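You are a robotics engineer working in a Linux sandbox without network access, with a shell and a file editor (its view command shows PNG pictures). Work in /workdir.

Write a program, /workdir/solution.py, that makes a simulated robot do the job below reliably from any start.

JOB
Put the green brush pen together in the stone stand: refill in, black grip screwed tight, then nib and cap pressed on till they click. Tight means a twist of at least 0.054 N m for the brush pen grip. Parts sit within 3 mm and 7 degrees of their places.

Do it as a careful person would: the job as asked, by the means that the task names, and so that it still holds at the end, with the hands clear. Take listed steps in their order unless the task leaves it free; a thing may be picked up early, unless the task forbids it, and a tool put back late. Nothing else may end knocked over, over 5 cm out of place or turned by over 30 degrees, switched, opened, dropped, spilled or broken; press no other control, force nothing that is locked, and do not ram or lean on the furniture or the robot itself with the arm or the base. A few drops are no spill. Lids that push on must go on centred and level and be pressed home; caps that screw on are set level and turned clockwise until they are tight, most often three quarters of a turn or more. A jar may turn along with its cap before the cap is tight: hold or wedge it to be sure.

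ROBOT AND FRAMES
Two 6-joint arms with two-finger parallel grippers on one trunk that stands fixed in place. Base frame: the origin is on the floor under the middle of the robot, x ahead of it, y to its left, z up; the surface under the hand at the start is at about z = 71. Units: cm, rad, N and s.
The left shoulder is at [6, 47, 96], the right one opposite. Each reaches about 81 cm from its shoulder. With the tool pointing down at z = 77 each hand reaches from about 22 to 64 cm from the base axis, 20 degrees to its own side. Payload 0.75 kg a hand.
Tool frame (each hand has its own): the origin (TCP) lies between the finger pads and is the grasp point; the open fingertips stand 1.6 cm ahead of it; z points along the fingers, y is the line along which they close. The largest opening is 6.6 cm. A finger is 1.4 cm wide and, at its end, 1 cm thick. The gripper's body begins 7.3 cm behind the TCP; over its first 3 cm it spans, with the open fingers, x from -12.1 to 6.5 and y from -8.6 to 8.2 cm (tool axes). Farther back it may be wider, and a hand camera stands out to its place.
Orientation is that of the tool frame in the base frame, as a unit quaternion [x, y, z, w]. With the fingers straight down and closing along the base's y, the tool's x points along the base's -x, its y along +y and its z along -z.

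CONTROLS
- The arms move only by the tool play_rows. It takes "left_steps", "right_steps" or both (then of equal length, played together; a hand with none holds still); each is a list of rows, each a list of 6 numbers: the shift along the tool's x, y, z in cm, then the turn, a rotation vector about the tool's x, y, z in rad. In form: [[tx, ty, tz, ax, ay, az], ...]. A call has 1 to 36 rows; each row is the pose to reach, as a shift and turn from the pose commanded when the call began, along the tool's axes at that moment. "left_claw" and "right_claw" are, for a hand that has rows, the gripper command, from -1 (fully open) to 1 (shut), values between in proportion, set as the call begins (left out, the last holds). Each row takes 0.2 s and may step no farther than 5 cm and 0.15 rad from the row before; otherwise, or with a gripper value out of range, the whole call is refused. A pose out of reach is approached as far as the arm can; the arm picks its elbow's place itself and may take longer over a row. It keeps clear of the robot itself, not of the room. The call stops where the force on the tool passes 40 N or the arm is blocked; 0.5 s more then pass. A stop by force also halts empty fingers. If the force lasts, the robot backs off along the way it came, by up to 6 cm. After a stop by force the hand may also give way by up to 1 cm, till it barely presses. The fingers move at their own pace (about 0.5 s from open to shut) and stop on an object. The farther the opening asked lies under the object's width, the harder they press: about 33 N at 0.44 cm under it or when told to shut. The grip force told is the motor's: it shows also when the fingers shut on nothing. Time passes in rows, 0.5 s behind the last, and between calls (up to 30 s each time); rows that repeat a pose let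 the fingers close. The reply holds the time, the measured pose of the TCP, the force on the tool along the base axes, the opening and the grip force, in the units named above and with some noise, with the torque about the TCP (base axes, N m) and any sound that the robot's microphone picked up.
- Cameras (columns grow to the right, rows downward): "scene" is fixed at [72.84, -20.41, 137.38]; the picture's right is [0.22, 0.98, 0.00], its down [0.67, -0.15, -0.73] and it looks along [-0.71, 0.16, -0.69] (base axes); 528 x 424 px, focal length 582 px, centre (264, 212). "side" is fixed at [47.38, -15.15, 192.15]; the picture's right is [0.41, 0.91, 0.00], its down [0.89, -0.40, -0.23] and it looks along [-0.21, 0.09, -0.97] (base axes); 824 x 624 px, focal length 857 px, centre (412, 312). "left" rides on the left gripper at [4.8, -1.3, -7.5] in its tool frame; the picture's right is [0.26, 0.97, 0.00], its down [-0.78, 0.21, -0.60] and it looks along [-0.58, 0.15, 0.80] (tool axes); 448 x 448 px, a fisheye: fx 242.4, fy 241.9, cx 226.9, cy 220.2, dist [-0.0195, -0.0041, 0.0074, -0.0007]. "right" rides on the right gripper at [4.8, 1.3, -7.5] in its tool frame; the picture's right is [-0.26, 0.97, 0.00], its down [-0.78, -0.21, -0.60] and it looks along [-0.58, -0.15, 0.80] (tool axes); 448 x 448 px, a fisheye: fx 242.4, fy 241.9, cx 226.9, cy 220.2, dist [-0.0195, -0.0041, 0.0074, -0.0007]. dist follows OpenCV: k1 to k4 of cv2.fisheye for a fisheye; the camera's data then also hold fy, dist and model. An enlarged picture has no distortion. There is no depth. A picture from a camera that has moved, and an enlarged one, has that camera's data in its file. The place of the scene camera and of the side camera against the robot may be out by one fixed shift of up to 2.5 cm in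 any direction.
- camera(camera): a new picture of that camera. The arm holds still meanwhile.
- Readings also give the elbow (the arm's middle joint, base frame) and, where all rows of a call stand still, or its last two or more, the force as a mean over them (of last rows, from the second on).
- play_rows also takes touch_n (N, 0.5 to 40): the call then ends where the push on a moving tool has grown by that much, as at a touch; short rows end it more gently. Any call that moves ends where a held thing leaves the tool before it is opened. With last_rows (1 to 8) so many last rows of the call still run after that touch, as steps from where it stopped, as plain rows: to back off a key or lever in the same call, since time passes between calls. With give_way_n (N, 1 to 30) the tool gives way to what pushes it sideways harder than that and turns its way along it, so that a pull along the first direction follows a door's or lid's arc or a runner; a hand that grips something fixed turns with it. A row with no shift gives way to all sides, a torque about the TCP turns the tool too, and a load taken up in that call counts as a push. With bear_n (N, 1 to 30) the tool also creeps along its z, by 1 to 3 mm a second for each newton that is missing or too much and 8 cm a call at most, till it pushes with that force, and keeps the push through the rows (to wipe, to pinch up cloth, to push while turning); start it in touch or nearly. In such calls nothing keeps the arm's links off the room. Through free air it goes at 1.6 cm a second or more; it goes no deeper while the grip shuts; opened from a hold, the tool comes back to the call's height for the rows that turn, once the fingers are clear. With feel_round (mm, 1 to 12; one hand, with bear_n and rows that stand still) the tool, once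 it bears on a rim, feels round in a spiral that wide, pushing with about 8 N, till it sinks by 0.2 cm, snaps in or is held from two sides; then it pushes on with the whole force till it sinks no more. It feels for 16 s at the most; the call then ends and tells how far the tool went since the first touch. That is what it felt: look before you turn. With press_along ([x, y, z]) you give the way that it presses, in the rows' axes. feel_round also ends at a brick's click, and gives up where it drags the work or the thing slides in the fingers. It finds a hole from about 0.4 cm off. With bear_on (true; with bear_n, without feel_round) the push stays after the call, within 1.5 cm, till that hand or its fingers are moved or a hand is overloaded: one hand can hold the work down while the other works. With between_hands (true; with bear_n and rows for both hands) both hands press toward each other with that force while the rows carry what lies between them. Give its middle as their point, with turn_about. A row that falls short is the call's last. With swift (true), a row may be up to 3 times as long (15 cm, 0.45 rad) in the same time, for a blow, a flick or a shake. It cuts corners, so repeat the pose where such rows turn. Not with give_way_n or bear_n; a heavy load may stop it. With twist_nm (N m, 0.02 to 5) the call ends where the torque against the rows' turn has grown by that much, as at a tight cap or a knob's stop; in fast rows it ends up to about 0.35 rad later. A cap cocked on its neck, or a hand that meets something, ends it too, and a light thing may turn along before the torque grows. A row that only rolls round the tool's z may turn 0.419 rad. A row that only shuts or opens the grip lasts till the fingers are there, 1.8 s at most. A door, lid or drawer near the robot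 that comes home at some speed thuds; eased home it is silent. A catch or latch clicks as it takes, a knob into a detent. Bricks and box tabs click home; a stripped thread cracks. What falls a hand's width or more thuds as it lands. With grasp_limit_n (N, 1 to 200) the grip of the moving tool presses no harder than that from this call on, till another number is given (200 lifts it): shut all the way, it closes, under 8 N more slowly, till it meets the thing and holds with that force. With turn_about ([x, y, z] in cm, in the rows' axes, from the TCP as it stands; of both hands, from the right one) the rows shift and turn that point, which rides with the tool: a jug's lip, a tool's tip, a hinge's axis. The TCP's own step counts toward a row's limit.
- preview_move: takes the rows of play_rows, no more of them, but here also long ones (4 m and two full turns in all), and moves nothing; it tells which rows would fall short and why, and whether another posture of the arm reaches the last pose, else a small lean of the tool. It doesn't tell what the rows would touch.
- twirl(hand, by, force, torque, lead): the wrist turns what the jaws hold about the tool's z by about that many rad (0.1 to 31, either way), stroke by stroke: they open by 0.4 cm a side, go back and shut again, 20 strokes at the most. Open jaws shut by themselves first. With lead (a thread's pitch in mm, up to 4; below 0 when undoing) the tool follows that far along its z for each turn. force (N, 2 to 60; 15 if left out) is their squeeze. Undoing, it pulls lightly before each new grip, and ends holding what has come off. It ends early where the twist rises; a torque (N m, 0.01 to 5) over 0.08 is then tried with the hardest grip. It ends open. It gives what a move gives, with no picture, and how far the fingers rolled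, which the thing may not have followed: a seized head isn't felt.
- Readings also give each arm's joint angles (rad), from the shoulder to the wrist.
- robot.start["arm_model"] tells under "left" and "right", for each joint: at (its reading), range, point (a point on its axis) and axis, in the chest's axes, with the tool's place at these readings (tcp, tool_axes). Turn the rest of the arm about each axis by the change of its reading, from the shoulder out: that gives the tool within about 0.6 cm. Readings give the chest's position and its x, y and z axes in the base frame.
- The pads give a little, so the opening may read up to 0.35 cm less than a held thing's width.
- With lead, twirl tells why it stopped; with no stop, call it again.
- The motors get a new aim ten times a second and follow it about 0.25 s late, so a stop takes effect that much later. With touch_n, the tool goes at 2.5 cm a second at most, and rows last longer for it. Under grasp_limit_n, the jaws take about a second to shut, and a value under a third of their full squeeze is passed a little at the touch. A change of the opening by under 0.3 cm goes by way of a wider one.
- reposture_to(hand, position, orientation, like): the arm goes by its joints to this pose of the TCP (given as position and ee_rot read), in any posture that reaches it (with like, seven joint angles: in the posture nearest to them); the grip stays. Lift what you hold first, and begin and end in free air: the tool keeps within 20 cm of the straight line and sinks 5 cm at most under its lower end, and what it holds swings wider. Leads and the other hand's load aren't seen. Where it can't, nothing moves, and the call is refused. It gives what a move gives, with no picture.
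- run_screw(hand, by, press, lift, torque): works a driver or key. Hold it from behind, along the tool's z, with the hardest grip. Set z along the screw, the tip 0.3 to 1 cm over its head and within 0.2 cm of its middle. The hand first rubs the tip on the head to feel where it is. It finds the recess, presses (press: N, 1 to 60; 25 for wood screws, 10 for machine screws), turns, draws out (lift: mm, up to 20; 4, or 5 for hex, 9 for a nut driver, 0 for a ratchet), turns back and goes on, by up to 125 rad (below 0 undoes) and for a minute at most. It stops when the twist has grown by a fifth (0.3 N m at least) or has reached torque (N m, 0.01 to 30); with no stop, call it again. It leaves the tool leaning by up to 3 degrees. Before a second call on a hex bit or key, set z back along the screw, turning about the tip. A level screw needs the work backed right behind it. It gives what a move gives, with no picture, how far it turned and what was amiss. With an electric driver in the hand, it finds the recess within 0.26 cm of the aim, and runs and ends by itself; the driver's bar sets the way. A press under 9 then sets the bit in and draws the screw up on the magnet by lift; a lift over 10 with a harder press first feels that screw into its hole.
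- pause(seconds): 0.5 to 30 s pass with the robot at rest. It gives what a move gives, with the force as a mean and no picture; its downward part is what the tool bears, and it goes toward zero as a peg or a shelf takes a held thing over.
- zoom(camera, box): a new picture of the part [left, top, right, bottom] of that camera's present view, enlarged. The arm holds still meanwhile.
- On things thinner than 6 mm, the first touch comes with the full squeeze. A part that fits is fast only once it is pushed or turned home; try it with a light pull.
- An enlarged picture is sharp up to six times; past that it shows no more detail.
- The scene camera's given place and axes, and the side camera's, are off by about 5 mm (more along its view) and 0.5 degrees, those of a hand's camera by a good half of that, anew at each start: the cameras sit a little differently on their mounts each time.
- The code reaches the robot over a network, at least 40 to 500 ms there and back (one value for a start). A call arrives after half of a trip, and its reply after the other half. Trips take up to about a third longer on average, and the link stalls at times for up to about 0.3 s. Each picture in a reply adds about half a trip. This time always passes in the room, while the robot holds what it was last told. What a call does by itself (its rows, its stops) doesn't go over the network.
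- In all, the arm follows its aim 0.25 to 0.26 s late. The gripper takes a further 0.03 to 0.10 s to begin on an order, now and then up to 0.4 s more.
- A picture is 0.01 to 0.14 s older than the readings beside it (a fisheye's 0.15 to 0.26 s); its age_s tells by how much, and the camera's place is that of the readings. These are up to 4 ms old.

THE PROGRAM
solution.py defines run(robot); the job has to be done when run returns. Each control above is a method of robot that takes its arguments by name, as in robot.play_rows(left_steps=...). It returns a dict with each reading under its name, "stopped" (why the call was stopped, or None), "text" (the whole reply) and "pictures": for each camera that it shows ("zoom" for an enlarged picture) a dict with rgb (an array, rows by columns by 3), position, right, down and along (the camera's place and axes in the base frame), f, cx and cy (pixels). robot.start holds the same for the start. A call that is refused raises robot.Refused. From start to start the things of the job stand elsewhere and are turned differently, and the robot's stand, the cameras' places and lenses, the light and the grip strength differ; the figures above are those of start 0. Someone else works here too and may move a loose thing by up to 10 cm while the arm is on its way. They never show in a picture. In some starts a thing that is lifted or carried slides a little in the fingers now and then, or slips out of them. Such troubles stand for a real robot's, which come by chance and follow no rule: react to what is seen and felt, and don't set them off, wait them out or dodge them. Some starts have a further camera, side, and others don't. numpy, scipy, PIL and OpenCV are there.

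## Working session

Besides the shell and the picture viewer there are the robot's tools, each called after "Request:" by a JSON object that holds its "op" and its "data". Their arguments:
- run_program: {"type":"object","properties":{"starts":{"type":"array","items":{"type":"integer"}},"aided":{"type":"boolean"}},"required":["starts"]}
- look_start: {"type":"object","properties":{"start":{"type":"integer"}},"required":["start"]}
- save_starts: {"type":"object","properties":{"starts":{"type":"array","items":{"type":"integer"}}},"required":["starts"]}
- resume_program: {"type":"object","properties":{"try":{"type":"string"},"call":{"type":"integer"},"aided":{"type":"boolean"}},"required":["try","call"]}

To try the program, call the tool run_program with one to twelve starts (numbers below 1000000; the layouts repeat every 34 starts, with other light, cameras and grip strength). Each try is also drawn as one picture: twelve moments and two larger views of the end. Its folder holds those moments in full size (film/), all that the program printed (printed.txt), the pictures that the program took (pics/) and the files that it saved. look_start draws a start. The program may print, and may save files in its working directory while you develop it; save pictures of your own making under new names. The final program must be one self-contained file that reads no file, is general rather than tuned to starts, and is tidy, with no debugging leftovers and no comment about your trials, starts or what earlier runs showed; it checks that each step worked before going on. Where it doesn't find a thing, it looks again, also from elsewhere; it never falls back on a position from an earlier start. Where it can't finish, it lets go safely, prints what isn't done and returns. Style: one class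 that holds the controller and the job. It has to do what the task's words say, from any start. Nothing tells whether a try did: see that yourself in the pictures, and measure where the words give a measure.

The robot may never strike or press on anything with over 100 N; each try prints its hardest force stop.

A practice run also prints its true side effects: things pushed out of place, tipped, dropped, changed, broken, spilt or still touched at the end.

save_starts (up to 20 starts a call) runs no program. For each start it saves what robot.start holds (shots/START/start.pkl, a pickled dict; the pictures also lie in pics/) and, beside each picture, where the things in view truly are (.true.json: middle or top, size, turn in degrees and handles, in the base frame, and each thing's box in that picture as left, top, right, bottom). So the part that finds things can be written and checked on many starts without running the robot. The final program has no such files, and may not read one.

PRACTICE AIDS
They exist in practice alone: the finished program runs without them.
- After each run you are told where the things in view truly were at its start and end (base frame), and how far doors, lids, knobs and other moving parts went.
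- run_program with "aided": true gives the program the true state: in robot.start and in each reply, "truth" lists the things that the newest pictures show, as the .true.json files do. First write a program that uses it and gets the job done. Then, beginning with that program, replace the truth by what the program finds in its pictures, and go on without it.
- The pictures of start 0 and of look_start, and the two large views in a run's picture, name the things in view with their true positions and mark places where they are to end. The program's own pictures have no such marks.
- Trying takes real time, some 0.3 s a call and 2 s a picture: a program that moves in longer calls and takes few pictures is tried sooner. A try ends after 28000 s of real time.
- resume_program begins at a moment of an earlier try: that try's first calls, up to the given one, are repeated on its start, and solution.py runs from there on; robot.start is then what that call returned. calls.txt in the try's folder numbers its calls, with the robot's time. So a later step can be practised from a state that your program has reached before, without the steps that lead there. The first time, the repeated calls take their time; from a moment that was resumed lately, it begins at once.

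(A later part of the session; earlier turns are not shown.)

View /workdir/v/a.png

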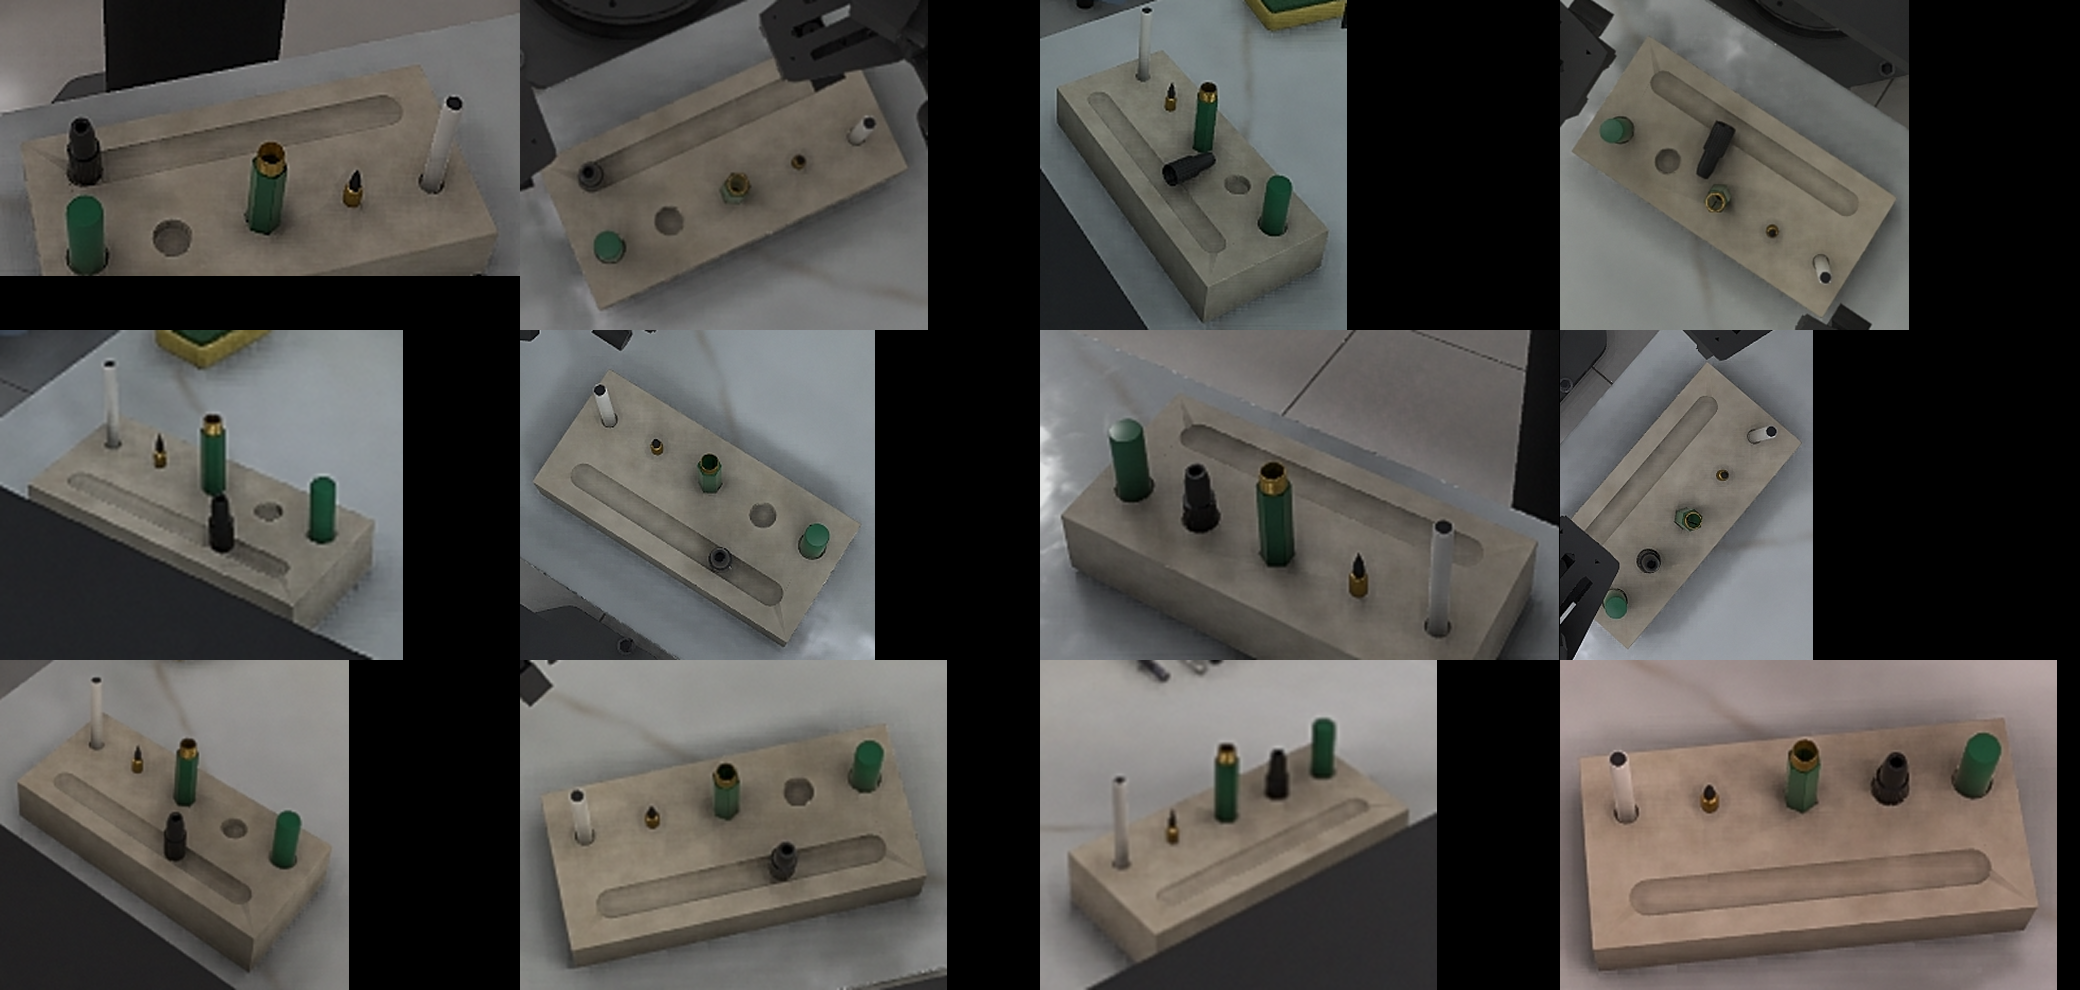

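View /workdir/v/b.png

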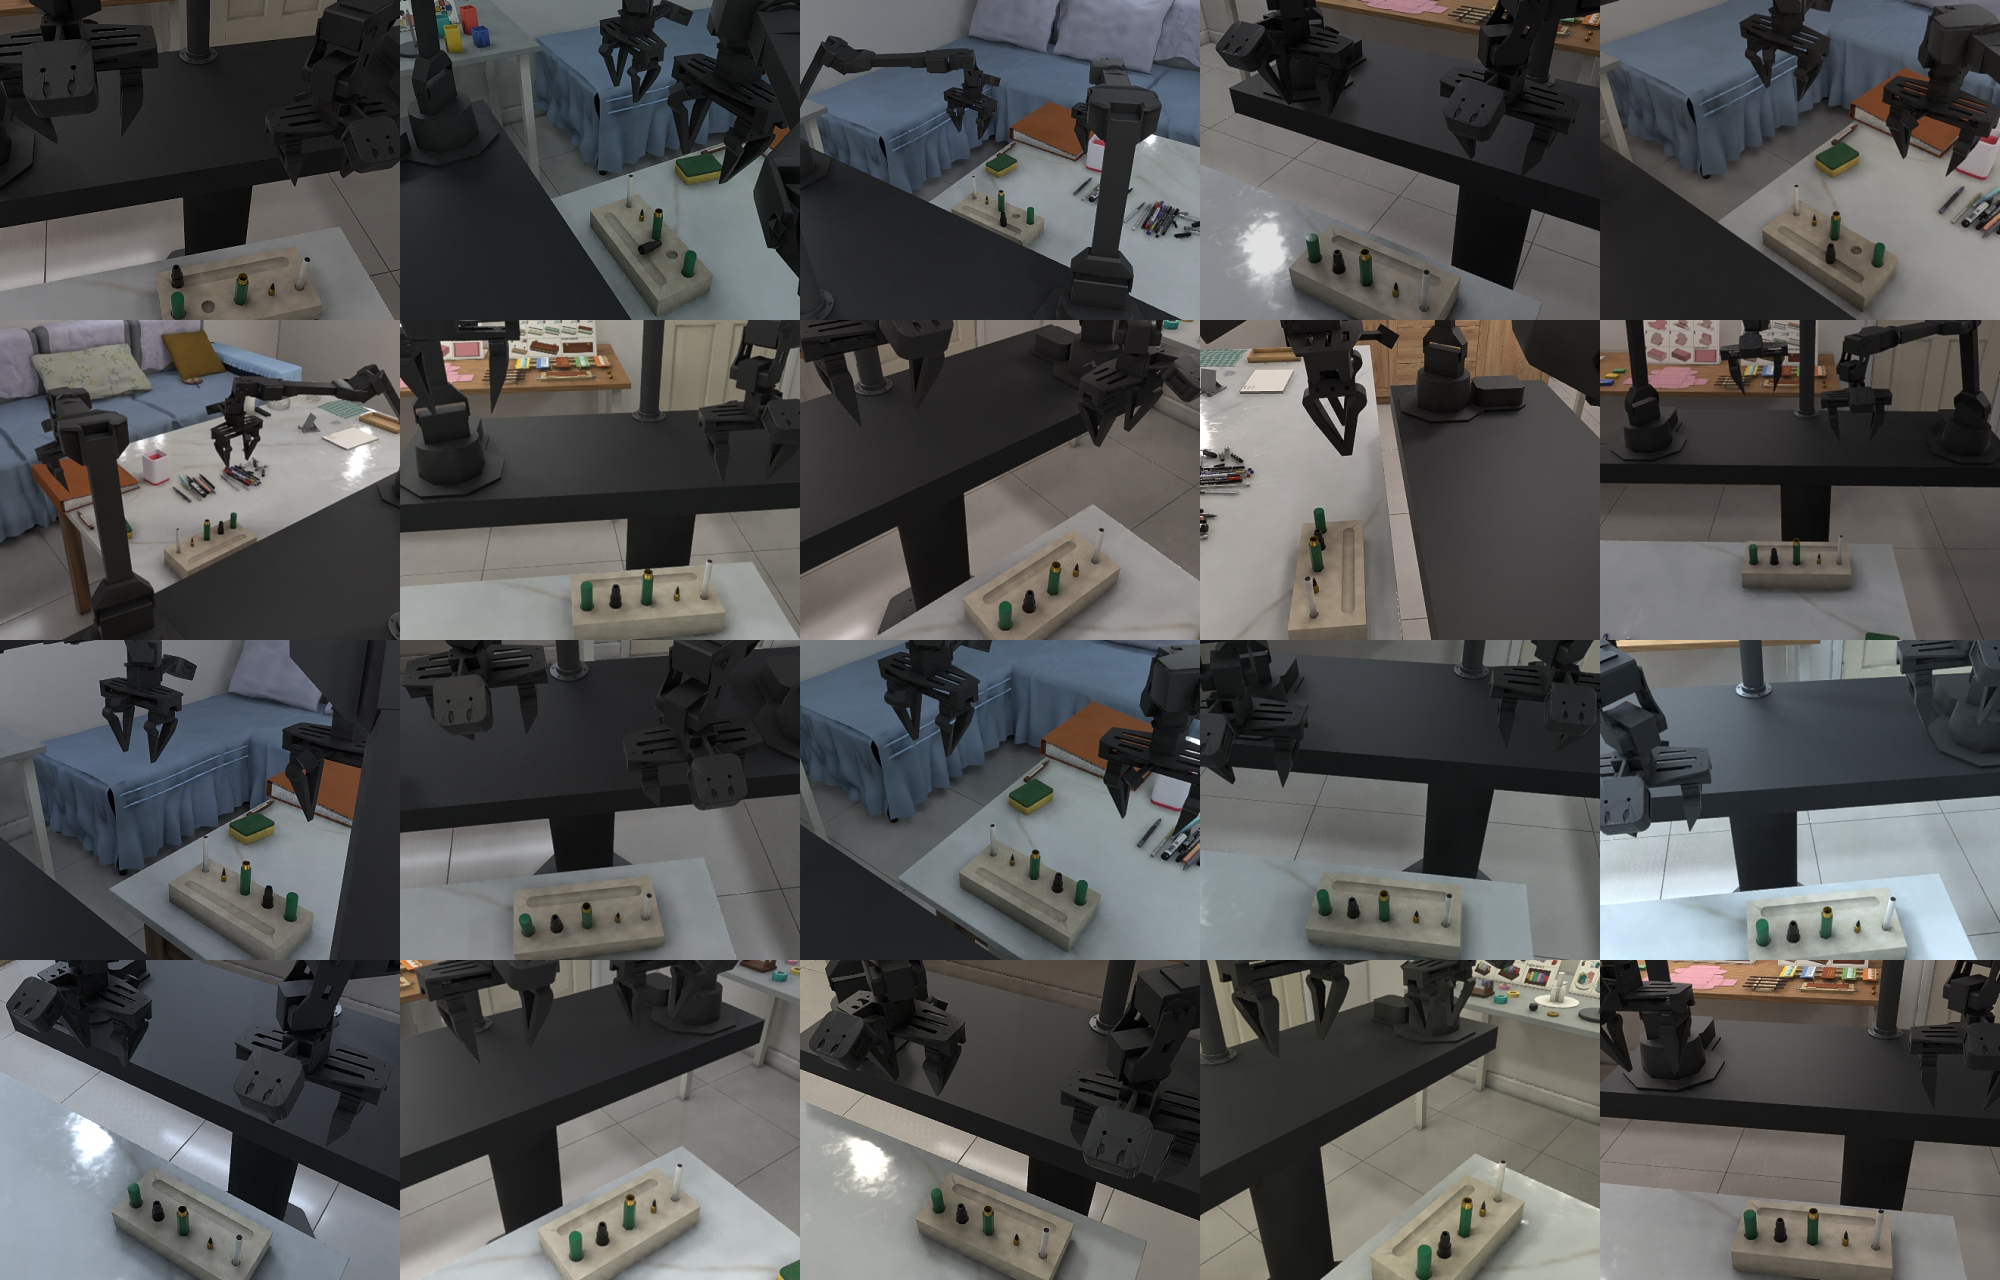

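```bash
cd /workdir; cat > solution.py <<'E'
import numpy as np, pickle, time, os
from scipy.spatial.transform import Rotation as Rot

def run(robot):
    print(os.getcwd(), os.listdir('.'), [m for m in dir(robot) if not m.startswith('_')])
    log=[]
    st=robot.start
    print([k for k in st])
    tr={t['name']:t for t in st['truth']} if isinstance(st['truth'],list) else st['truth']
    print(st['truth'])
    state={'r':st}
    cmd={h:(np.array(st[h+'_position']),Rot.from_quat(st[h+'_ee_rot'])) for h in ('left','right')}
    def call(name,**kw):
        r=getattr(robot,name)(**kw)
        log.append((name,kw,r)); state['r']=r
        return r
    def move(h,p,R,**kw):
        p0,R0=cmd[h]
        d=R0.inv().apply(np.array(p)-p0); a=(R0.inv()*R).as_rotvec()
        n=int(max(np.linalg.norm(d)/2,np.linalg.norm(a)/0.1,1))+1
        rows=[list(map(float,np.r_[d,a]*min(1,(i+1)/n))) for i in range(n+2)]
        r=call('play_rows',**{h+'_steps':rows},**kw)
        cmd[h]=(np.array(p,float),R)
        print(h,'cmd',np.round(p,2),'got',r[h+'_position'],np.degrees((Rot.from_quat(r[h+'_ee_rot'])*R.inv()).as_rotvec()).round(2),r[h+'_ft_force'],r[h+'_wrist_torque'],r['stopped'],list(r['pictures']),r['clock'])
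        return r
    D=Rot.from_quat([0,1,0,0])
    b=np.array(tr['brush pen barrel']['centre'])
    move('right',[36,-30,100],D)
    r=move('left',[b[0]-1,b[1],90],D)
    print(r['text']); print(list(r))
    r=call('camera',camera='left'); print(r['text']); print(list(r))
    r=call('zoom',camera='left',box=[150,60,300,210]); print(r['text']); print({k:(v if k!='rgb' else v.shape) for k,v in r['pictures']['zoom'].items()})
    r=call('zoom',camera='left',box=[190,100,265,175]);print({k:(v if k!='rgb' else v.shape) for k,v in r['pictures']['zoom'].items()})
    r=call('zoom',camera='left',box=[0,0,448,448]);print({k:(v if k!='rgb' else v.shape) for k,v in r['pictures']['zoom'].items()})
    r=call('zoom',camera='left',box=[100,100,350,200]);print({k:(v if k!='rgb' else v.shape) for k,v in r['pictures']['zoom'].items()})
    for cam in ('scene','side'):
        p=st['pictures'][cam]
        def proj(X):
            v=X-p['position']; return np.array([p['cx']+p['f']*(v@p['right'])/(v@p['along']),p['cy']+p['f']*(v@p['down'])/(v@p['along'])])
        u=proj(b)
    move('left',[b[0]-9,b[1],84],D)
    r=call('camera',camera='left')
    p=r['pictures']['left']
    def fproj(p,X):
        v=X-p['position']; x,y,z=v@p['right'],v@p['down'],v@p['along']
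        th=np.arctan2(np.hypot(x,y),z); k=p['dist']; td=th*(1+k[0]*th**2+k[1]*th**4+k[2]*th**6+k[3]*th**8)
        return np.array([p['cx']+p['f']*td*x/np.hypot(x,y),p['cy']+p['fy']*td*y/np.hypot(x,y)])
    for n in ['ink refill','brush nib','brush pen barrel','brush pen grip','green brush pen cap']:
        u=fproj(p,np.array(tr[n]['centre'])+[0,0,1])
        r=call('zoom',camera='left',box=[float(u[0]-55),float(u[1]-55),float(u[0]+55),float(u[1]+55)])
    print(r['truth'])
    move('left',[b[0]-9,b[1]+15,100],D)
    for cam in ('scene','side'):
        p=st['pictures'][cam]
        u=proj(b+[0,0,2])
        r=call('zoom',camera=cam,box=[float(u[0]-45),float(u[1]-45),float(u[0]+45),float(u[1]+45)])
        print({k:(v if k!='rgb' else v.shape) for k,v in r['pictures']['zoom'].items()})
    pickle.dump(log,open('log.pkl','wb'))
E
```

```text
(no output)
```

Request:
{"op": "run_program", "data": {"starts": [3], "aided": true}}

```text
start 3: the program crashed; ended at 8 s after 14 calls; force stops 0; side effects: none; picture: runs/004_start3/film.png
truly, at the start (base frame, cm): ink refill middle [44.0, 2.6, 78.2], turned -90.0 degrees; brush pen grip middle [44.0, -12.0, 77.1], turned -90.0 degrees; brush nib middle [44.0, -2.0, 76.3], turned -90.0 degrees; green brush pen cap middle [44.0, -16.6, 77.4], turned -90.0 degrees; brush pen barrel middle [44.0, -7.0, 77.4], turned -90.0 degrees; stone pen stand middle [42.0, -7.0, 73.3], turned -90.0 degrees; left table drawer middle [49.1, -27.0, 61.2], slid to 0.0 (shut 0.0, open 28.0); sponge middle [67.0, 9.0, 72.6]; long double marker cap middle [70.2, -26.7, 71.6], turned 81.0 degrees; thick black marker middle [73.2, -24.7, 71.8], turned -97.0 degrees
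truly, at the end (base frame, cm): ink refill middle [44.0, 2.6, 78.2], turned -90.0 degrees; brush pen grip middle [44.0, -12.0, 77.1], turned -90.0 degrees; brush nib middle [44.0, -2.0, 76.3], turned -90.0 degrees; green brush pen cap middle [44.0, -16.6, 77.4], turned -90.0 degrees; brush pen barrel middle [44.0, -7.0, 77.4], turned -90.0 degrees; stone pen stand middle [42.0, -7.0, 73.3], turned -90.0 degrees; sponge middle [67.0, 9.0, 72.6]; left table drawer middle [49.1, -27.0, 61.2], slid to 0.0 (shut 0.0, open 28.0); white gel pen middle [68.6, -39.4, 71.4], turned -90.0 degrees; frosted gel pen middle [70.0, -37.0, 71.4], turned -97.0 degrees; long double marker cap middle [70.2, -26.7, 71.6], turned 81.0 degrees; blue gel pen middle [69.0, -43.6, 71.9], turned -89.0 degrees
truly, parts that move: left table drawer slides from 0 (shut) to 280 (open) mm: 0 at the start, 0 to 0 on the way, 0 at the end
]
chest axes: [[1.0, 0.0, 0.0], [0.0, 1.0, 0.0], [0.0, 0.0, 1.0]]
['stopped', 'text', 'clock', 'left_position', 'left_ee_rot', 'left_ft_force', 'left_wrist_torque', 'left_gripper_width', 'left_grip_force', 'left_joint angles', 'left_elbow', 'left hand out of reach, approached as far as the arm can', 'right_position', 'right_ee_rot', 'right_ft_force', 'right_wrist_torque', 'right_gripper_width', 'right_grip_force', 'right_joint angles', 'right_elbow', "left joints allow a turn about the tool's z of", 'chest position', 'chest axes', 'truth', 'pictures']
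taken
['stopped', 'text', 'taken', 'truth', 'pictures']
2.35 times; it has an f, cx and cy of its own
{'position': array([ 34.44,  -1.69, 101.55]), 'right': array([-0.2552,  0.9668, -0.0043]), 'down': array([0.7747, 0.2072, 0.5975]), 'along': array([ 0.5785,  0.1492, -0.8019]), 'f': 570.7, 'cx': 229.9, 'cy': 471.8, 'age_s': 0.205, 'rgb': (448, 448, 3)}
{'position': array([ 34.44,  -1.7 , 101.55]), 'right': array([-0.2554,  0.9668, -0.0042]), 'down': array([0.7747, 0.2072, 0.5974]), 'along': array([ 0.5784,  0.1494, -0.8019]), 'f': 1238.9, 'cx': 220.1, 'cy': 682.3, 'age_s': 0.233, 'rgb': (448, 448, 3)}
{'position': array([ 34.45,  -1.71, 101.54]), 'right': array([-0.2553,  0.9668, -0.004 ]), 'down': array([0.7748, 0.2071, 0.5974]), 'along': array([ 0.5783,  0.1495, -0.802 ]), 'f': 104.5, 'cx': 223.8, 'cy': 223.8, 'age_s': 0.217, 'rgb': (448, 448, 3)}
{'position': array([ 34.45,  -1.71, 101.53]), 'right': array([-0.2553,  0.9668, -0.004 ]), 'down': array([0.7748, 0.2071, 0.5974]), 'along': array([ 0.5783,  0.1495, -0.802 ]), 'f': 352.1, 'cx': 228.0, 'cy': 346.9, 'age_s': 0.224, 'rgb': (448, 448, 3)}
left cmd [35. -7. 84.] got [31.2, -0.25, 85.96] [1.72 1.03 0.  ] [13.2, -23.7, -2.2] [0.36, 0.25, 0.0] None [] 6.8
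Traceback (most recent call last):
  File "solution.py", line 50, in run
    r=call('zoom',camera='left',box=[float(u[0]-55),float(u[1]-55),float(u[0]+55),float(u[1]+55)])
  File "solution.py", line 14, in call
    r=getattr(robot,name)(**kw)
Refused: -15.191773491610206 is not a number from 0 to 448
```

```bash
cd /workdir; ls runs/004_start3 runs/004_start3/*/; cut -c1-600 runs/004_start3/printed.txt | head -60; cat runs/004_start3/calls.txt | cut -c1-200
```

```text
runs/004_start3:
calls.txt
film
film.png
pics
printed.txt
solution.py

runs/004_start3/film/:
00_0s.png
01_0s.png
02_0s.png
03_7s.png
04_7s.png
05_7s.png
06_7s.png
07_7s.png
08_7s.png
09_8s.png
10_8s.png
11_8s.png

runs/004_start3/pics/:
000_left.json
000_left.png
000_right.json
000_right.png
000_scene.json
000_scene.png
000_side.json
000_side.png
003_left.json
003_left.png
004_zoom.json
004_zoom.png
005_zoom.json
005_zoom.png
006_zoom.json
006_zoom.png
007_zoom.json
007_zoom.png
010_left.json
010_left.png
011_zoom.json
011_zoom.png
012_zoom.json
012_zoom.png
013_zoom.json
013_zoom.png
014_zoom.json
014_zoom.png
/workdir/runs/004_start3 ['.link', 'solution.py', 'printed.txt', 'pics'] ['Refused', 'start']
['stopped', 'text', 'clock', 'left_position', 'left_ee_rot', 'left_ft_force', 'left_wrist_torque', 'left_gripper_width', 'left_grip_force', 'left_joint angles', 'left_elbow', 'right_position', 'right_ee_rot', 'right_ft_force', 'right_wrist_torque', 'right_gripper_width', 'right_grip_force', 'right_joint angles', 'right_elbow', 'chest position', 'chest axes', 'truth', 'pictures', 'arm_model']
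[{'name': 'ink refill', 'centre': [44.0, 2.6, 78.2], 'size': [1.0, 1.0, 10.0], 'yaw': -90.0, 'tilt': 0, 'foot_top_z': [73.2, 83.2]}, {'name': 'brush pen grip', 'centre': [44.0, -12.0, 77.1], 'size': [1.7, 1.7, 4.5], 'yaw': -90.0, 'tilt': 0, 'foot_top_z': [74.9, 79.4]}, {'name': 'brush nib', 'centre': [44.0, -2.0, 76.3], 'size': [1.0, 1.0, 4.5], 'yaw': -90.0, 'tilt': 0, 'foot_top_z': [74.1, 78.6]}, {'name': 'green brush pen cap', 'centre': [44.0, -16.6, 77.4], 'size': [1.8, 1.8, 5.6], 'yaw': -90.0, 'tilt': 0, 'foot_top_z': [74.6, 80.2]}, {'name': 'brush pen barrel', 'centre': [44.0, -7.0, 77.4]
right cmd [ 36 -30 100] got [36.1, -29.83, 99.51] [-0.23  1.15  0.  ] [12.2, 7.3, 2.5] [-0.19, 0.2, -0.03] None [] 2.2
left cmd [43. -7. 90.] got [39.16, -0.35, 94.08] [-0.23  0.    0.  ] [-8.7, 12.6, -1.9] [-0.28, -0.25, -0.02] None [] 3.8
clock: 3.8
left_position: [39.16, -0.35, 94.08]
left_ee_rot: [0.0, 1.0, -0.002, 0.0]
left_ft_force: [-8.7, 12.6, -1.9]
left_wrist_torque: [-0.28, -0.25, -0.02]
left_gripper_width: 6.56
left_grip_force: 0.0
left_joint angles: [0.958, 1.026, 0.0, 0.288, 0.002, 1.826, 0.958]
left_elbow: [22.35, 23.76, 106.48]
left hand out of reach, approached as far as the arm can: row 5 (row 5: the arm is stretched; short by 0.4 cm and 0.0 rad)
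right_position: [36.1, -29.88, 99.51]
right_ee_rot: [0.0, 1.0, -0.002, -0.01]
right_ft_force: [10.2, 7.2, 1.4]
right_wrist_torque: [-0.22, 0.21, -0.01]
right_gripper_width: 6.58
right_grip_force: 0.0
right_joint angles: [0.513, -0.007, 0.0, 1.799, 0.007, 1.368, 0.511]
right_elbow: [10.94, -44.11, 125.8]
left joints allow a turn about the tool's z of: [4.014, -2.094]
chest position: [-0.01, -0.0, 96.0]
chest axes: [[1.0, 0.0, 0.0], [0.0, 1.0, 0.0], [0.0, 0.0, 1.0]]
['stopped', 'text', 'clock', 'left_position', 'left_ee_rot', 'left_ft_force', 'left_wrist_torque', 'left_gripper_width', 'left_grip_force', 'left_joint angles', 'left_elbow', 'left hand out of reach, approached as far as the arm can', 'right_position', 'right_ee_rot', 'right_ft_force', 'right_wrist_torque', 'right_gripper_width', 'right_grip_force', 'right_joint angles', 'right_elbow', "left joints allow a turn about the tool's z of", 'chest position', 'chest axes', 'truth', 'pictures']
taken
['stopped', 'text', 'taken', 'truth', 'pictures']
2.35 times; it has an f, cx and cy of its own
{'position': array([ 34.44,  -1.69, 101.55]), 'right': array([-0.2552,  0.9668, -0.0043]), 'down': array([0.7747, 0.2072, 0.5975]), 'along': array([ 0.5785,  0.1492, -0.8019]), 'f': 570.7, 'cx': 229.9, 'cy': 471.8, 'age_s': 0.205, 'rgb': (448, 448, 3)}
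{'position': array([ 34.44,  -1.7 , 101.55]), 'right': array([-0.2554,  0.9668, -0.0042]), 'down': array([0.7747, 0.2072, 0.5974]), 'along': array([ 0.5784,  0.1494, -0.8019]), 'f': 1238.9, 'cx': 220.1, 'cy': 682.3, 'age_s': 0.233, 'rgb': (448, 448, 3)}
{'position': array([ 34.45,  -1.71, 101.54]), 'right': array([-0.2553,  0.9668, -0.004 ]), 'down': array([0.7748, 0.2071, 0.5974]), 'along': array([ 0.5783,  0.1495, -0.802 ]), 'f': 104.5, 'cx': 223.8, 'cy': 223.8, 'age_s': 0.217, 'rgb': (448, 448, 3)}
{'position': array([ 34.45,  -1.71, 101.53]), 'right': array([-0.2553,  0.9668, -0.004 ]), 'down': array([0.7748, 0.2071, 0.5974]), 'along': array([ 0.5783,  0.1495, -0.802 ]), 'f': 352.1, 'cx': 228.0, 'cy': 346.9, 'age_s': 0.224, 'rgb': (448, 448, 3)}
left cmd [35. -7. 84.] got [31.2, -0.25, 85.96] [1.72 1.03 0.  ] [13.2, -23.7, -2.2] [0.36, 0.25, 0.0] None [] 6.8
Traceback (most recent call last):
  File "solution.py", line 50, in run
    r=call('zoom',camera='left',box=[float(u[0]-55),float(u[1]-55),float(u[0]+55),float(u[1]+55)])
  File "solution.py", line 14, in call
    r=getattr(robot,name)(**kw)
Refused: -15.191773491610206 is not a number from 0 to 448
1 2.2 s play_rows
2 3.8 s play_rows
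3 3.9 s camera
4 4.1 s zoom
5 4.3 s zoom
6 4.4 s zoom
7 4.6 s zoom
8 6.8 s play_rows
9 6.9 s camera
10 7.1 s zoom
11 7.2 s zoom
12 7.4 s zoom
13 7.5 s zoom
```

View /workdir/runs/004_start3/film.png

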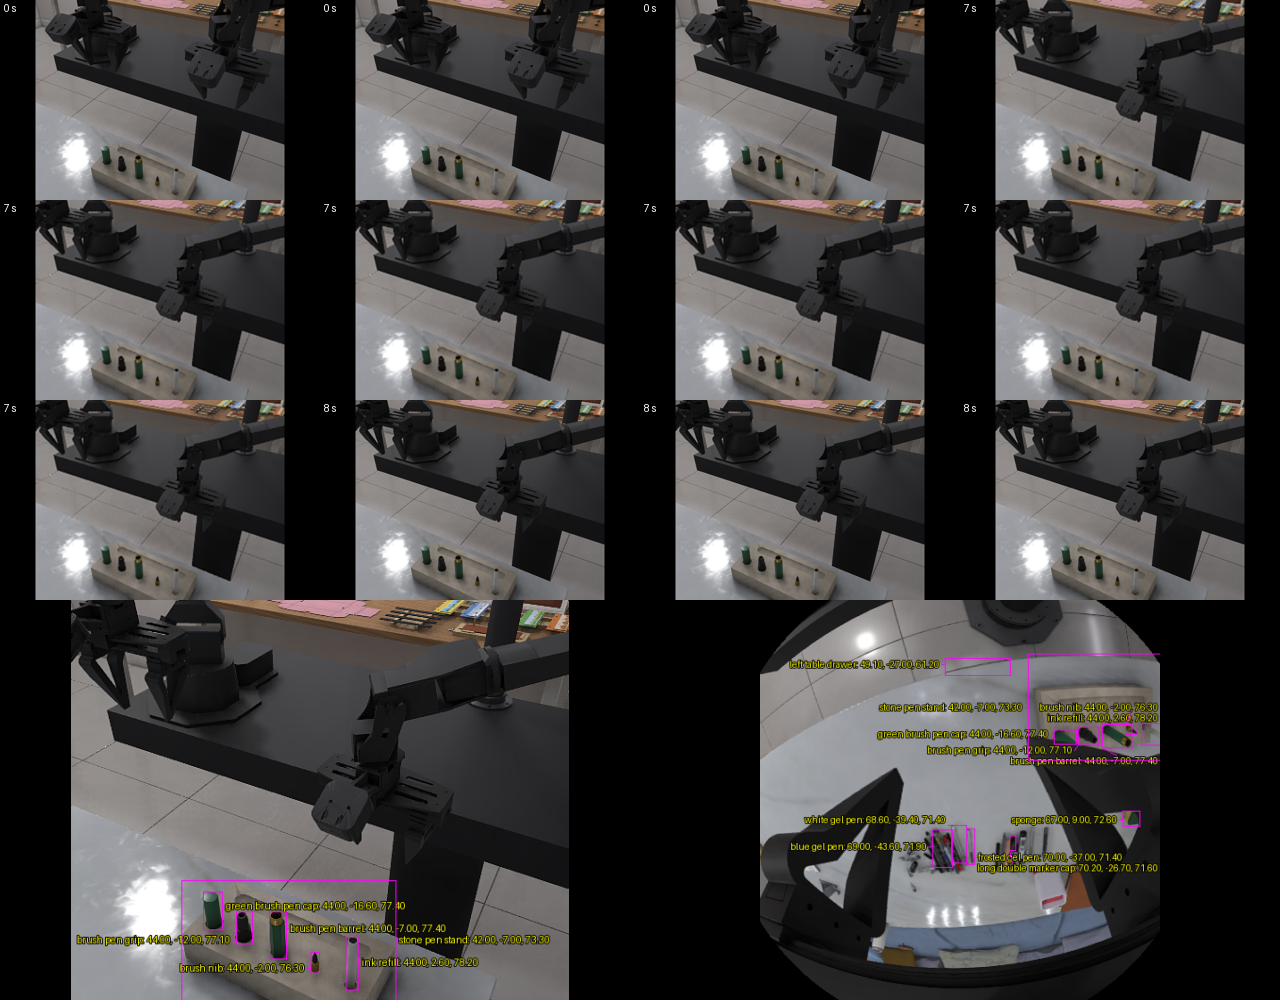

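```bash
cd /workdir; cat > dl.py <<'E'
"""dev helpers"""
import numpy as np, pickle, os
from scipy.spatial.transform import Rotation as Rot
np.set_printoptions(precision=3,suppress=True,linewidth=170)
def project(p,X):
    v=np.asarray(X,float)-p['position']; x,y,z=v@p['right'],v@p['down'],v@p['along']
    if p.get('model')=='fisheye':
        r=np.hypot(x,y)+1e-12; th=np.arctan2(r,z); k=p['dist']; td=th*(1+k[0]*th**2+k[1]*th**4+k[2]*th**6+k[3]*th**8)
        return np.stack([p['cx']+p['f']*td*x/r,p['cy']+p['fy']*td*y/r],-1)
    return np.stack([p['cx']+p['f']*x/z,p['cy']+p['f']*y/z],-1)
def tool(az,lean,roll=0):
    """az: heading (deg) the tool leans toward / camera looks toward"""
    return Rot.from_euler('z',az,degrees=True)*Rot.from_euler('y',-lean,degrees=True)*Rot.from_quat([0,1,0,0])*Rot.from_euler('z',roll,degrees=True)
class Dev:
    def __init__(s,robot):
        s.robot=robot; s.st=robot.start; s.r=s.st; s.log=[('start',{},s.st)]
        s.cmd={h:(np.array(s.st[h+'_position']),Rot.from_quat(s.st[h+'_ee_rot'])) for h in ('left','right')} if 'left_position' in s.st else {}
        s.tr={t['name']:t for t in s.st.get('truth',[])}
        s.pic=dict(s.st['pictures'])
    def call(s,name,**kw):
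        r=getattr(s.robot,name)(**kw)
        s.log.append((name,kw,r))
        if 'left_position' in r: s.r=r
        s.pic.update(r['pictures'])
        for t in r.get('truth',[]): s.tr[t['name']]=t
        return r
    def pose(s,h): return np.array(s.r[h+'_position']),Rot.from_quat(s.r[h+'_ee_rot'])
    def show(s,h,tag=''):
        r=s.r; p,R=s.cmd[h]
        extra=[l for l in r['text'].split('\n') if not l.startswith(('left_','right_','chest','clock')) and 'joints allow' not in l]
        print(len(s.log)-1,tag,h,'cmd',np.round(p,2),'err',np.round(r[h+'_position']-p,2),np.degrees((Rot.from_quat(r[h+'_ee_rot'])*R.inv()).as_rotvec()).round(1),'F',r[h+'_ft_force'],'T',r[h+'_wrist_torque'],'w',r[h+'_gripper_width'],r[h+'_grip_force'],extra or '',flush=True)
    def move(s,h,p=None,R=None,hold=1,step=2.0,quiet=False,claw=None,**kw):
        p0,R0=s.cmd[h]
        p=p0 if p is None else np.array(p,float); R=R0 if R is None else R
        d=R0.inv().apply(p-p0); a=(R0.inv()*R).as_rotvec()
        n=int(max(np.linalg.norm(d)/step,np.linalg.norm(a)/0.12))+1
        rows=[list(map(float,np.r_[d,a]*min(1,(i+1)/n))) for i in range(n+hold)]
        if claw is not None: kw[h+'_claw']=claw
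        r=s.call('play_rows',**{h+'_steps':rows},**kw)
        s.cmd[h]=(p,R)
        if not quiet: s.show(h)
        return r
    def zoom(s,cam,u,half):
        H,W=s.st['pictures'][cam]['rgb'].shape[:2]
        x=np.clip(u[0],half,W-half); y=np.clip(u[1],half,H-half)
        return s.call('zoom',camera=cam,box=[float(x-half),float(y-half),float(x+half),float(y+half)])['pictures']['zoom']
    def dump(s): pickle.dump(s.log,open('log.pkl','wb'))
E
cat > solution.py <<'E'
import sys; sys.path.insert(0,'/workdir')
from dl import *
def run(robot):
    d=Dev(robot)
    try: go(d)
    finally: d.dump()
def go(d):
    b=np.array(d.tr['brush pen barrel']['centre'])
    names=['ink refill','brush nib','brush pen barrel','brush pen grip','green brush pen cap']
    C={n:np.array(d.tr[n]['centre']) for n in names}
    d.move('left',[34,14,100],tool(-30,0))
    # views from the right hand
    d.move('right',[b[0]-3,b[1]-4,92],tool(30,15))
    d.call('camera',camera='right')
    d.move('right',[b[0]-4,b[1]-3,86],tool(10,35))
    p=d.call('camera',camera='right')['pictures']['right']
    for n in names:
        d.zoom('right',project(p,C[n]+[0,0,1.0]),55)
    d.move('right',[b[0]+4,b[1]-3,94],tool(30,0))
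    p=d.call('camera',camera='right')['pictures']['right']
    for n in names:
        d.zoom('right',project(p,C[n]+[0,0,1.0]),40)
    # left looks at right gripper
    d.move('right',[b[0]-2,b[1]-5,90],tool(45,15))
    d.move('left',[b[0]-10,b[1]+20,90],tool(-65,45))
    p=d.call('camera',camera='left')['pictures']['left']
    d.zoom('left',project(p,d.pose('right')[0]+[0,0,5]),90)
    d.move('right',claw=1,hold=5)
    d.zoom('left',project(p,d.pose('right')[0]+[0,0,5]),90)
    d.zoom('left',project(p,d.pose('right')[0]),40)
    d.call('camera',camera='right')
    d.zoom('right',[224,200],60)
    # step response
    P=d.cmd['right'][0].copy()
    for ax in range(3):
        for k in [1,2,3,4,5,6,7,8,7,6,5,4,3,2,1,0,-1,-2,-3,-4,0]:
            e=np.zeros(3); e[ax]=0.15*k
            d.move('right',P+e,hold=0)
E
```

```text
(no output)
```

Request:
{"op": "run_program", "data": {"starts": [3], "aided": true}}

```text
start 3: the program ran to its end; ended at 69 s after 89 calls; force stops 0; side effects: none; picture: runs/005_start3/film.png
truly, at the start (base frame, cm): ink refill middle [44.0, 2.6, 78.2], turned -90.0 degrees; brush pen grip middle [44.0, -12.0, 77.1], turned -90.0 degrees; brush nib middle [44.0, -2.0, 76.3], turned -90.0 degrees; green brush pen cap middle [44.0, -16.6, 77.4], turned -90.0 degrees; brush pen barrel middle [44.0, -7.0, 77.4], turned -90.0 degrees; stone pen stand middle [42.0, -7.0, 73.3], turned -90.0 degrees; left table drawer middle [49.1, -27.0, 61.2], slid to 0.0 (shut 0.0, open 28.0); sponge middle [67.0, 9.0, 72.6]; long double marker cap middle [70.2, -26.7, 71.6], turned 81.0 degrees; thick black marker middle [73.2, -24.7, 71.8], turned -97.0 degrees
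truly, at the end (base frame, cm): ink refill middle [44.0, 2.6, 78.2], turned -90.0 degrees; brush pen grip middle [44.0, -12.0, 77.1], turned -90.0 degrees; brush nib middle [44.0, -2.0, 76.3], turned -90.0 degrees; green brush pen cap middle [44.0, -16.6, 77.4], turned -90.0 degrees; brush pen barrel middle [44.0, -7.0, 77.4], turned -90.0 degrees; stone pen stand middle [42.0, -7.0, 73.3], turned -90.0 degrees; left table drawer middle [49.1, -27.0, 61.2], slid to 0.0 (shut 0.0, open 28.0); broad pen nib middle [67.6, -28.4, 71.4], turned to 0.0 degrees (shut 0.0, open 2.0); grey rollerball pen middle [73.4, -18.5, 71.5], turned -92.0 degrees; long double marker cap middle [70.2, -26.7, 71.6], turned 81.0 degrees; olive gel pen middle [73.3, -22.1, 71.4], turned -94.0 degrees; thick black marker middle [73.2, -24.7, 71.8], turned -97.0 degrees; sponge middle [67.0, 9.0, 72.6]; grey twin-tip pen middle [73.7, -29.5, 71.4], turned -100.0 degrees; peach gel pen middle [74.6, -28.5, 71.5], turned -99.0 degrees; frosted gel pen middle [70.0, -37.0, 71.4], turned -97.0 degrees
truly, parts that move: left table drawer slides from 0 (shut) to 280 (open) mm: 0 at the start, 0 to 0 on the way, 0 at the end; broad pen nib turns from 0 (shut) to 2 (open) degrees: 0 at the start, 0 to 0 on the way, 0 at the end
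.1, -5.2] T [0.22, -0.19, -0.04] w 0.0 24.9 
71  right cmd [ 42.   -12.    90.45] err [-0.18 -0.22 -1.17] [-1.1  0.9 -0.3] F [-1.4, -1.6, -6.9] T [0.24, -0.2, -0.01] w 0.0 24.5 
72  right cmd [ 42.  -12.   90.6] err [-0.15 -0.19 -1.19] [-1.1  0.9 -0.3] F [-1.8, -3.5, -6.2] T [0.25, -0.16, 0.0] w 0.0 24.5 
73  right cmd [ 42.   -12.    90.75] err [-0.17 -0.2  -1.31] [-1.1  1.  -0.3] F [0.7, -0.2, -6.6] T [0.25, -0.18, -0.03] w 0.0 24.7 
74  right cmd [ 42.  -12.   90.9] err [-0.21 -0.24 -1.44] [-1.3  1.1 -0.3] F [1.4, 0.3, -7.1] T [0.26, -0.14, -0.01] w 0.0 24.6 
75  right cmd [ 42.   -12.    91.05] err [-0.24 -0.22 -1.49] [-1.3  1.2 -0.1] F [-0.2, -0.7, -7.6] T [0.29, -0.18, -0.01] w 0.0 24.3 
76  right cmd [ 42.  -12.   91.2] err [-0.17 -0.18 -1.44] [-1.2  1.2 -0.2] F [-0.9, -0.3, -7.1] T [0.24, -0.18, -0.03] w 0.0 24.5 
77  right cmd [ 42.   -12.    91.05] err [-0.15 -0.16 -1.26] [-1.2  1.2 -0.2] F [2.0, 1.3, -4.7] T [-0.09, 0.15, 0.02] w 0.0 24.6 
78  right cmd [ 42.  -12.   90.9] err [-0.15 -0.13 -1.08] [-1.2  1.1 -0.2] F [1.5, 0.8, -3.5] T [-0.18, 0.26, -0.03] w 0.0 24.0 
79  right cmd [ 42.   -12.    90.75] err [-0.06 -0.05 -0.91] [-0.9  0.8 -0.2] F [7.1, 6.0, -1.4] T [-0.16, 0.25, -0.03] w 0.0 24.7 
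80  right cmd [ 42.  -12.   90.6] err [ 0.    0.01 -0.72] [-0.7  0.7 -0.2] F [8.6, 7.7, 0.0] T [-0.2, 0.27, 0.02] w 0.0 24.4 
81  right cmd [ 42.   -12.    90.45] err [ 0.02  0.03 -0.57] [-0.6  0.5 -0.3] F [10.2, 8.3, 0.4] T [-0.2, 0.28, -0.03] w 0.0 24.7 
82  right cmd [ 42.  -12.   90.3] err [ 0.05  0.07 -0.43] [-0.5  0.4 -0.2] F [8.4, 8.1, 2.0] T [-0.22, 0.24, 0.0] w 0.0 24.7 
83  right cmd [ 42.   -12.    90.15] err [ 0.07  0.09 -0.28] [-0.5  0.3 -0.2] F [6.0, 6.0, -0.1] T [-0.24, 0.26, -0.01] w 0.0 24.2 
84  right cmd [ 42. -12.  90.] err [ 0.03  0.08 -0.25] [-0.5  0.3 -0.2] F [7.5, 6.8, 2.3] T [-0.21, 0.28, 0.03] w 0.0 24.5 
85  right cmd [ 42.   -12.    89.85] err [ 0.07  0.12 -0.1 ] [-0.3  0.2 -0.2] F [5.6, 5.0, 2.9] T [-0.2, 0.24, -0.02] w 0.0 24.3 
86  right cmd [ 42.  -12.   89.7] err [ 0.07  0.11 -0.01] [-0.3  0.2 -0.2] F [5.1, 5.6, 2.2] T [-0.2, 0.26, -0.02] w 0.0 24.9 
87  right cmd [ 42.   -12.    89.55] err [0.06 0.08 0.07] [-0.3  0.1 -0.2] F [6.3, 5.2, 3.3] T [-0.19, 0.21, 0.04] w 0.0 24.3 
88  right cmd [ 42.  -12.   89.4] err [0.06 0.08 0.17] [-0.1  0.  -0.2] F [7.0, 4.8, 3.2] T [-0.21, 0.24, 0.01] w 0.0 24.2 
89  right cmd [ 42. -12.  90.] err [-0.06 -0.02 -0.47] [-0.5  0.4 -0.2] F [0.0, -0.9, -3.2] T [0.25, -0.18, -0.02] w 0.0 24.4
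```

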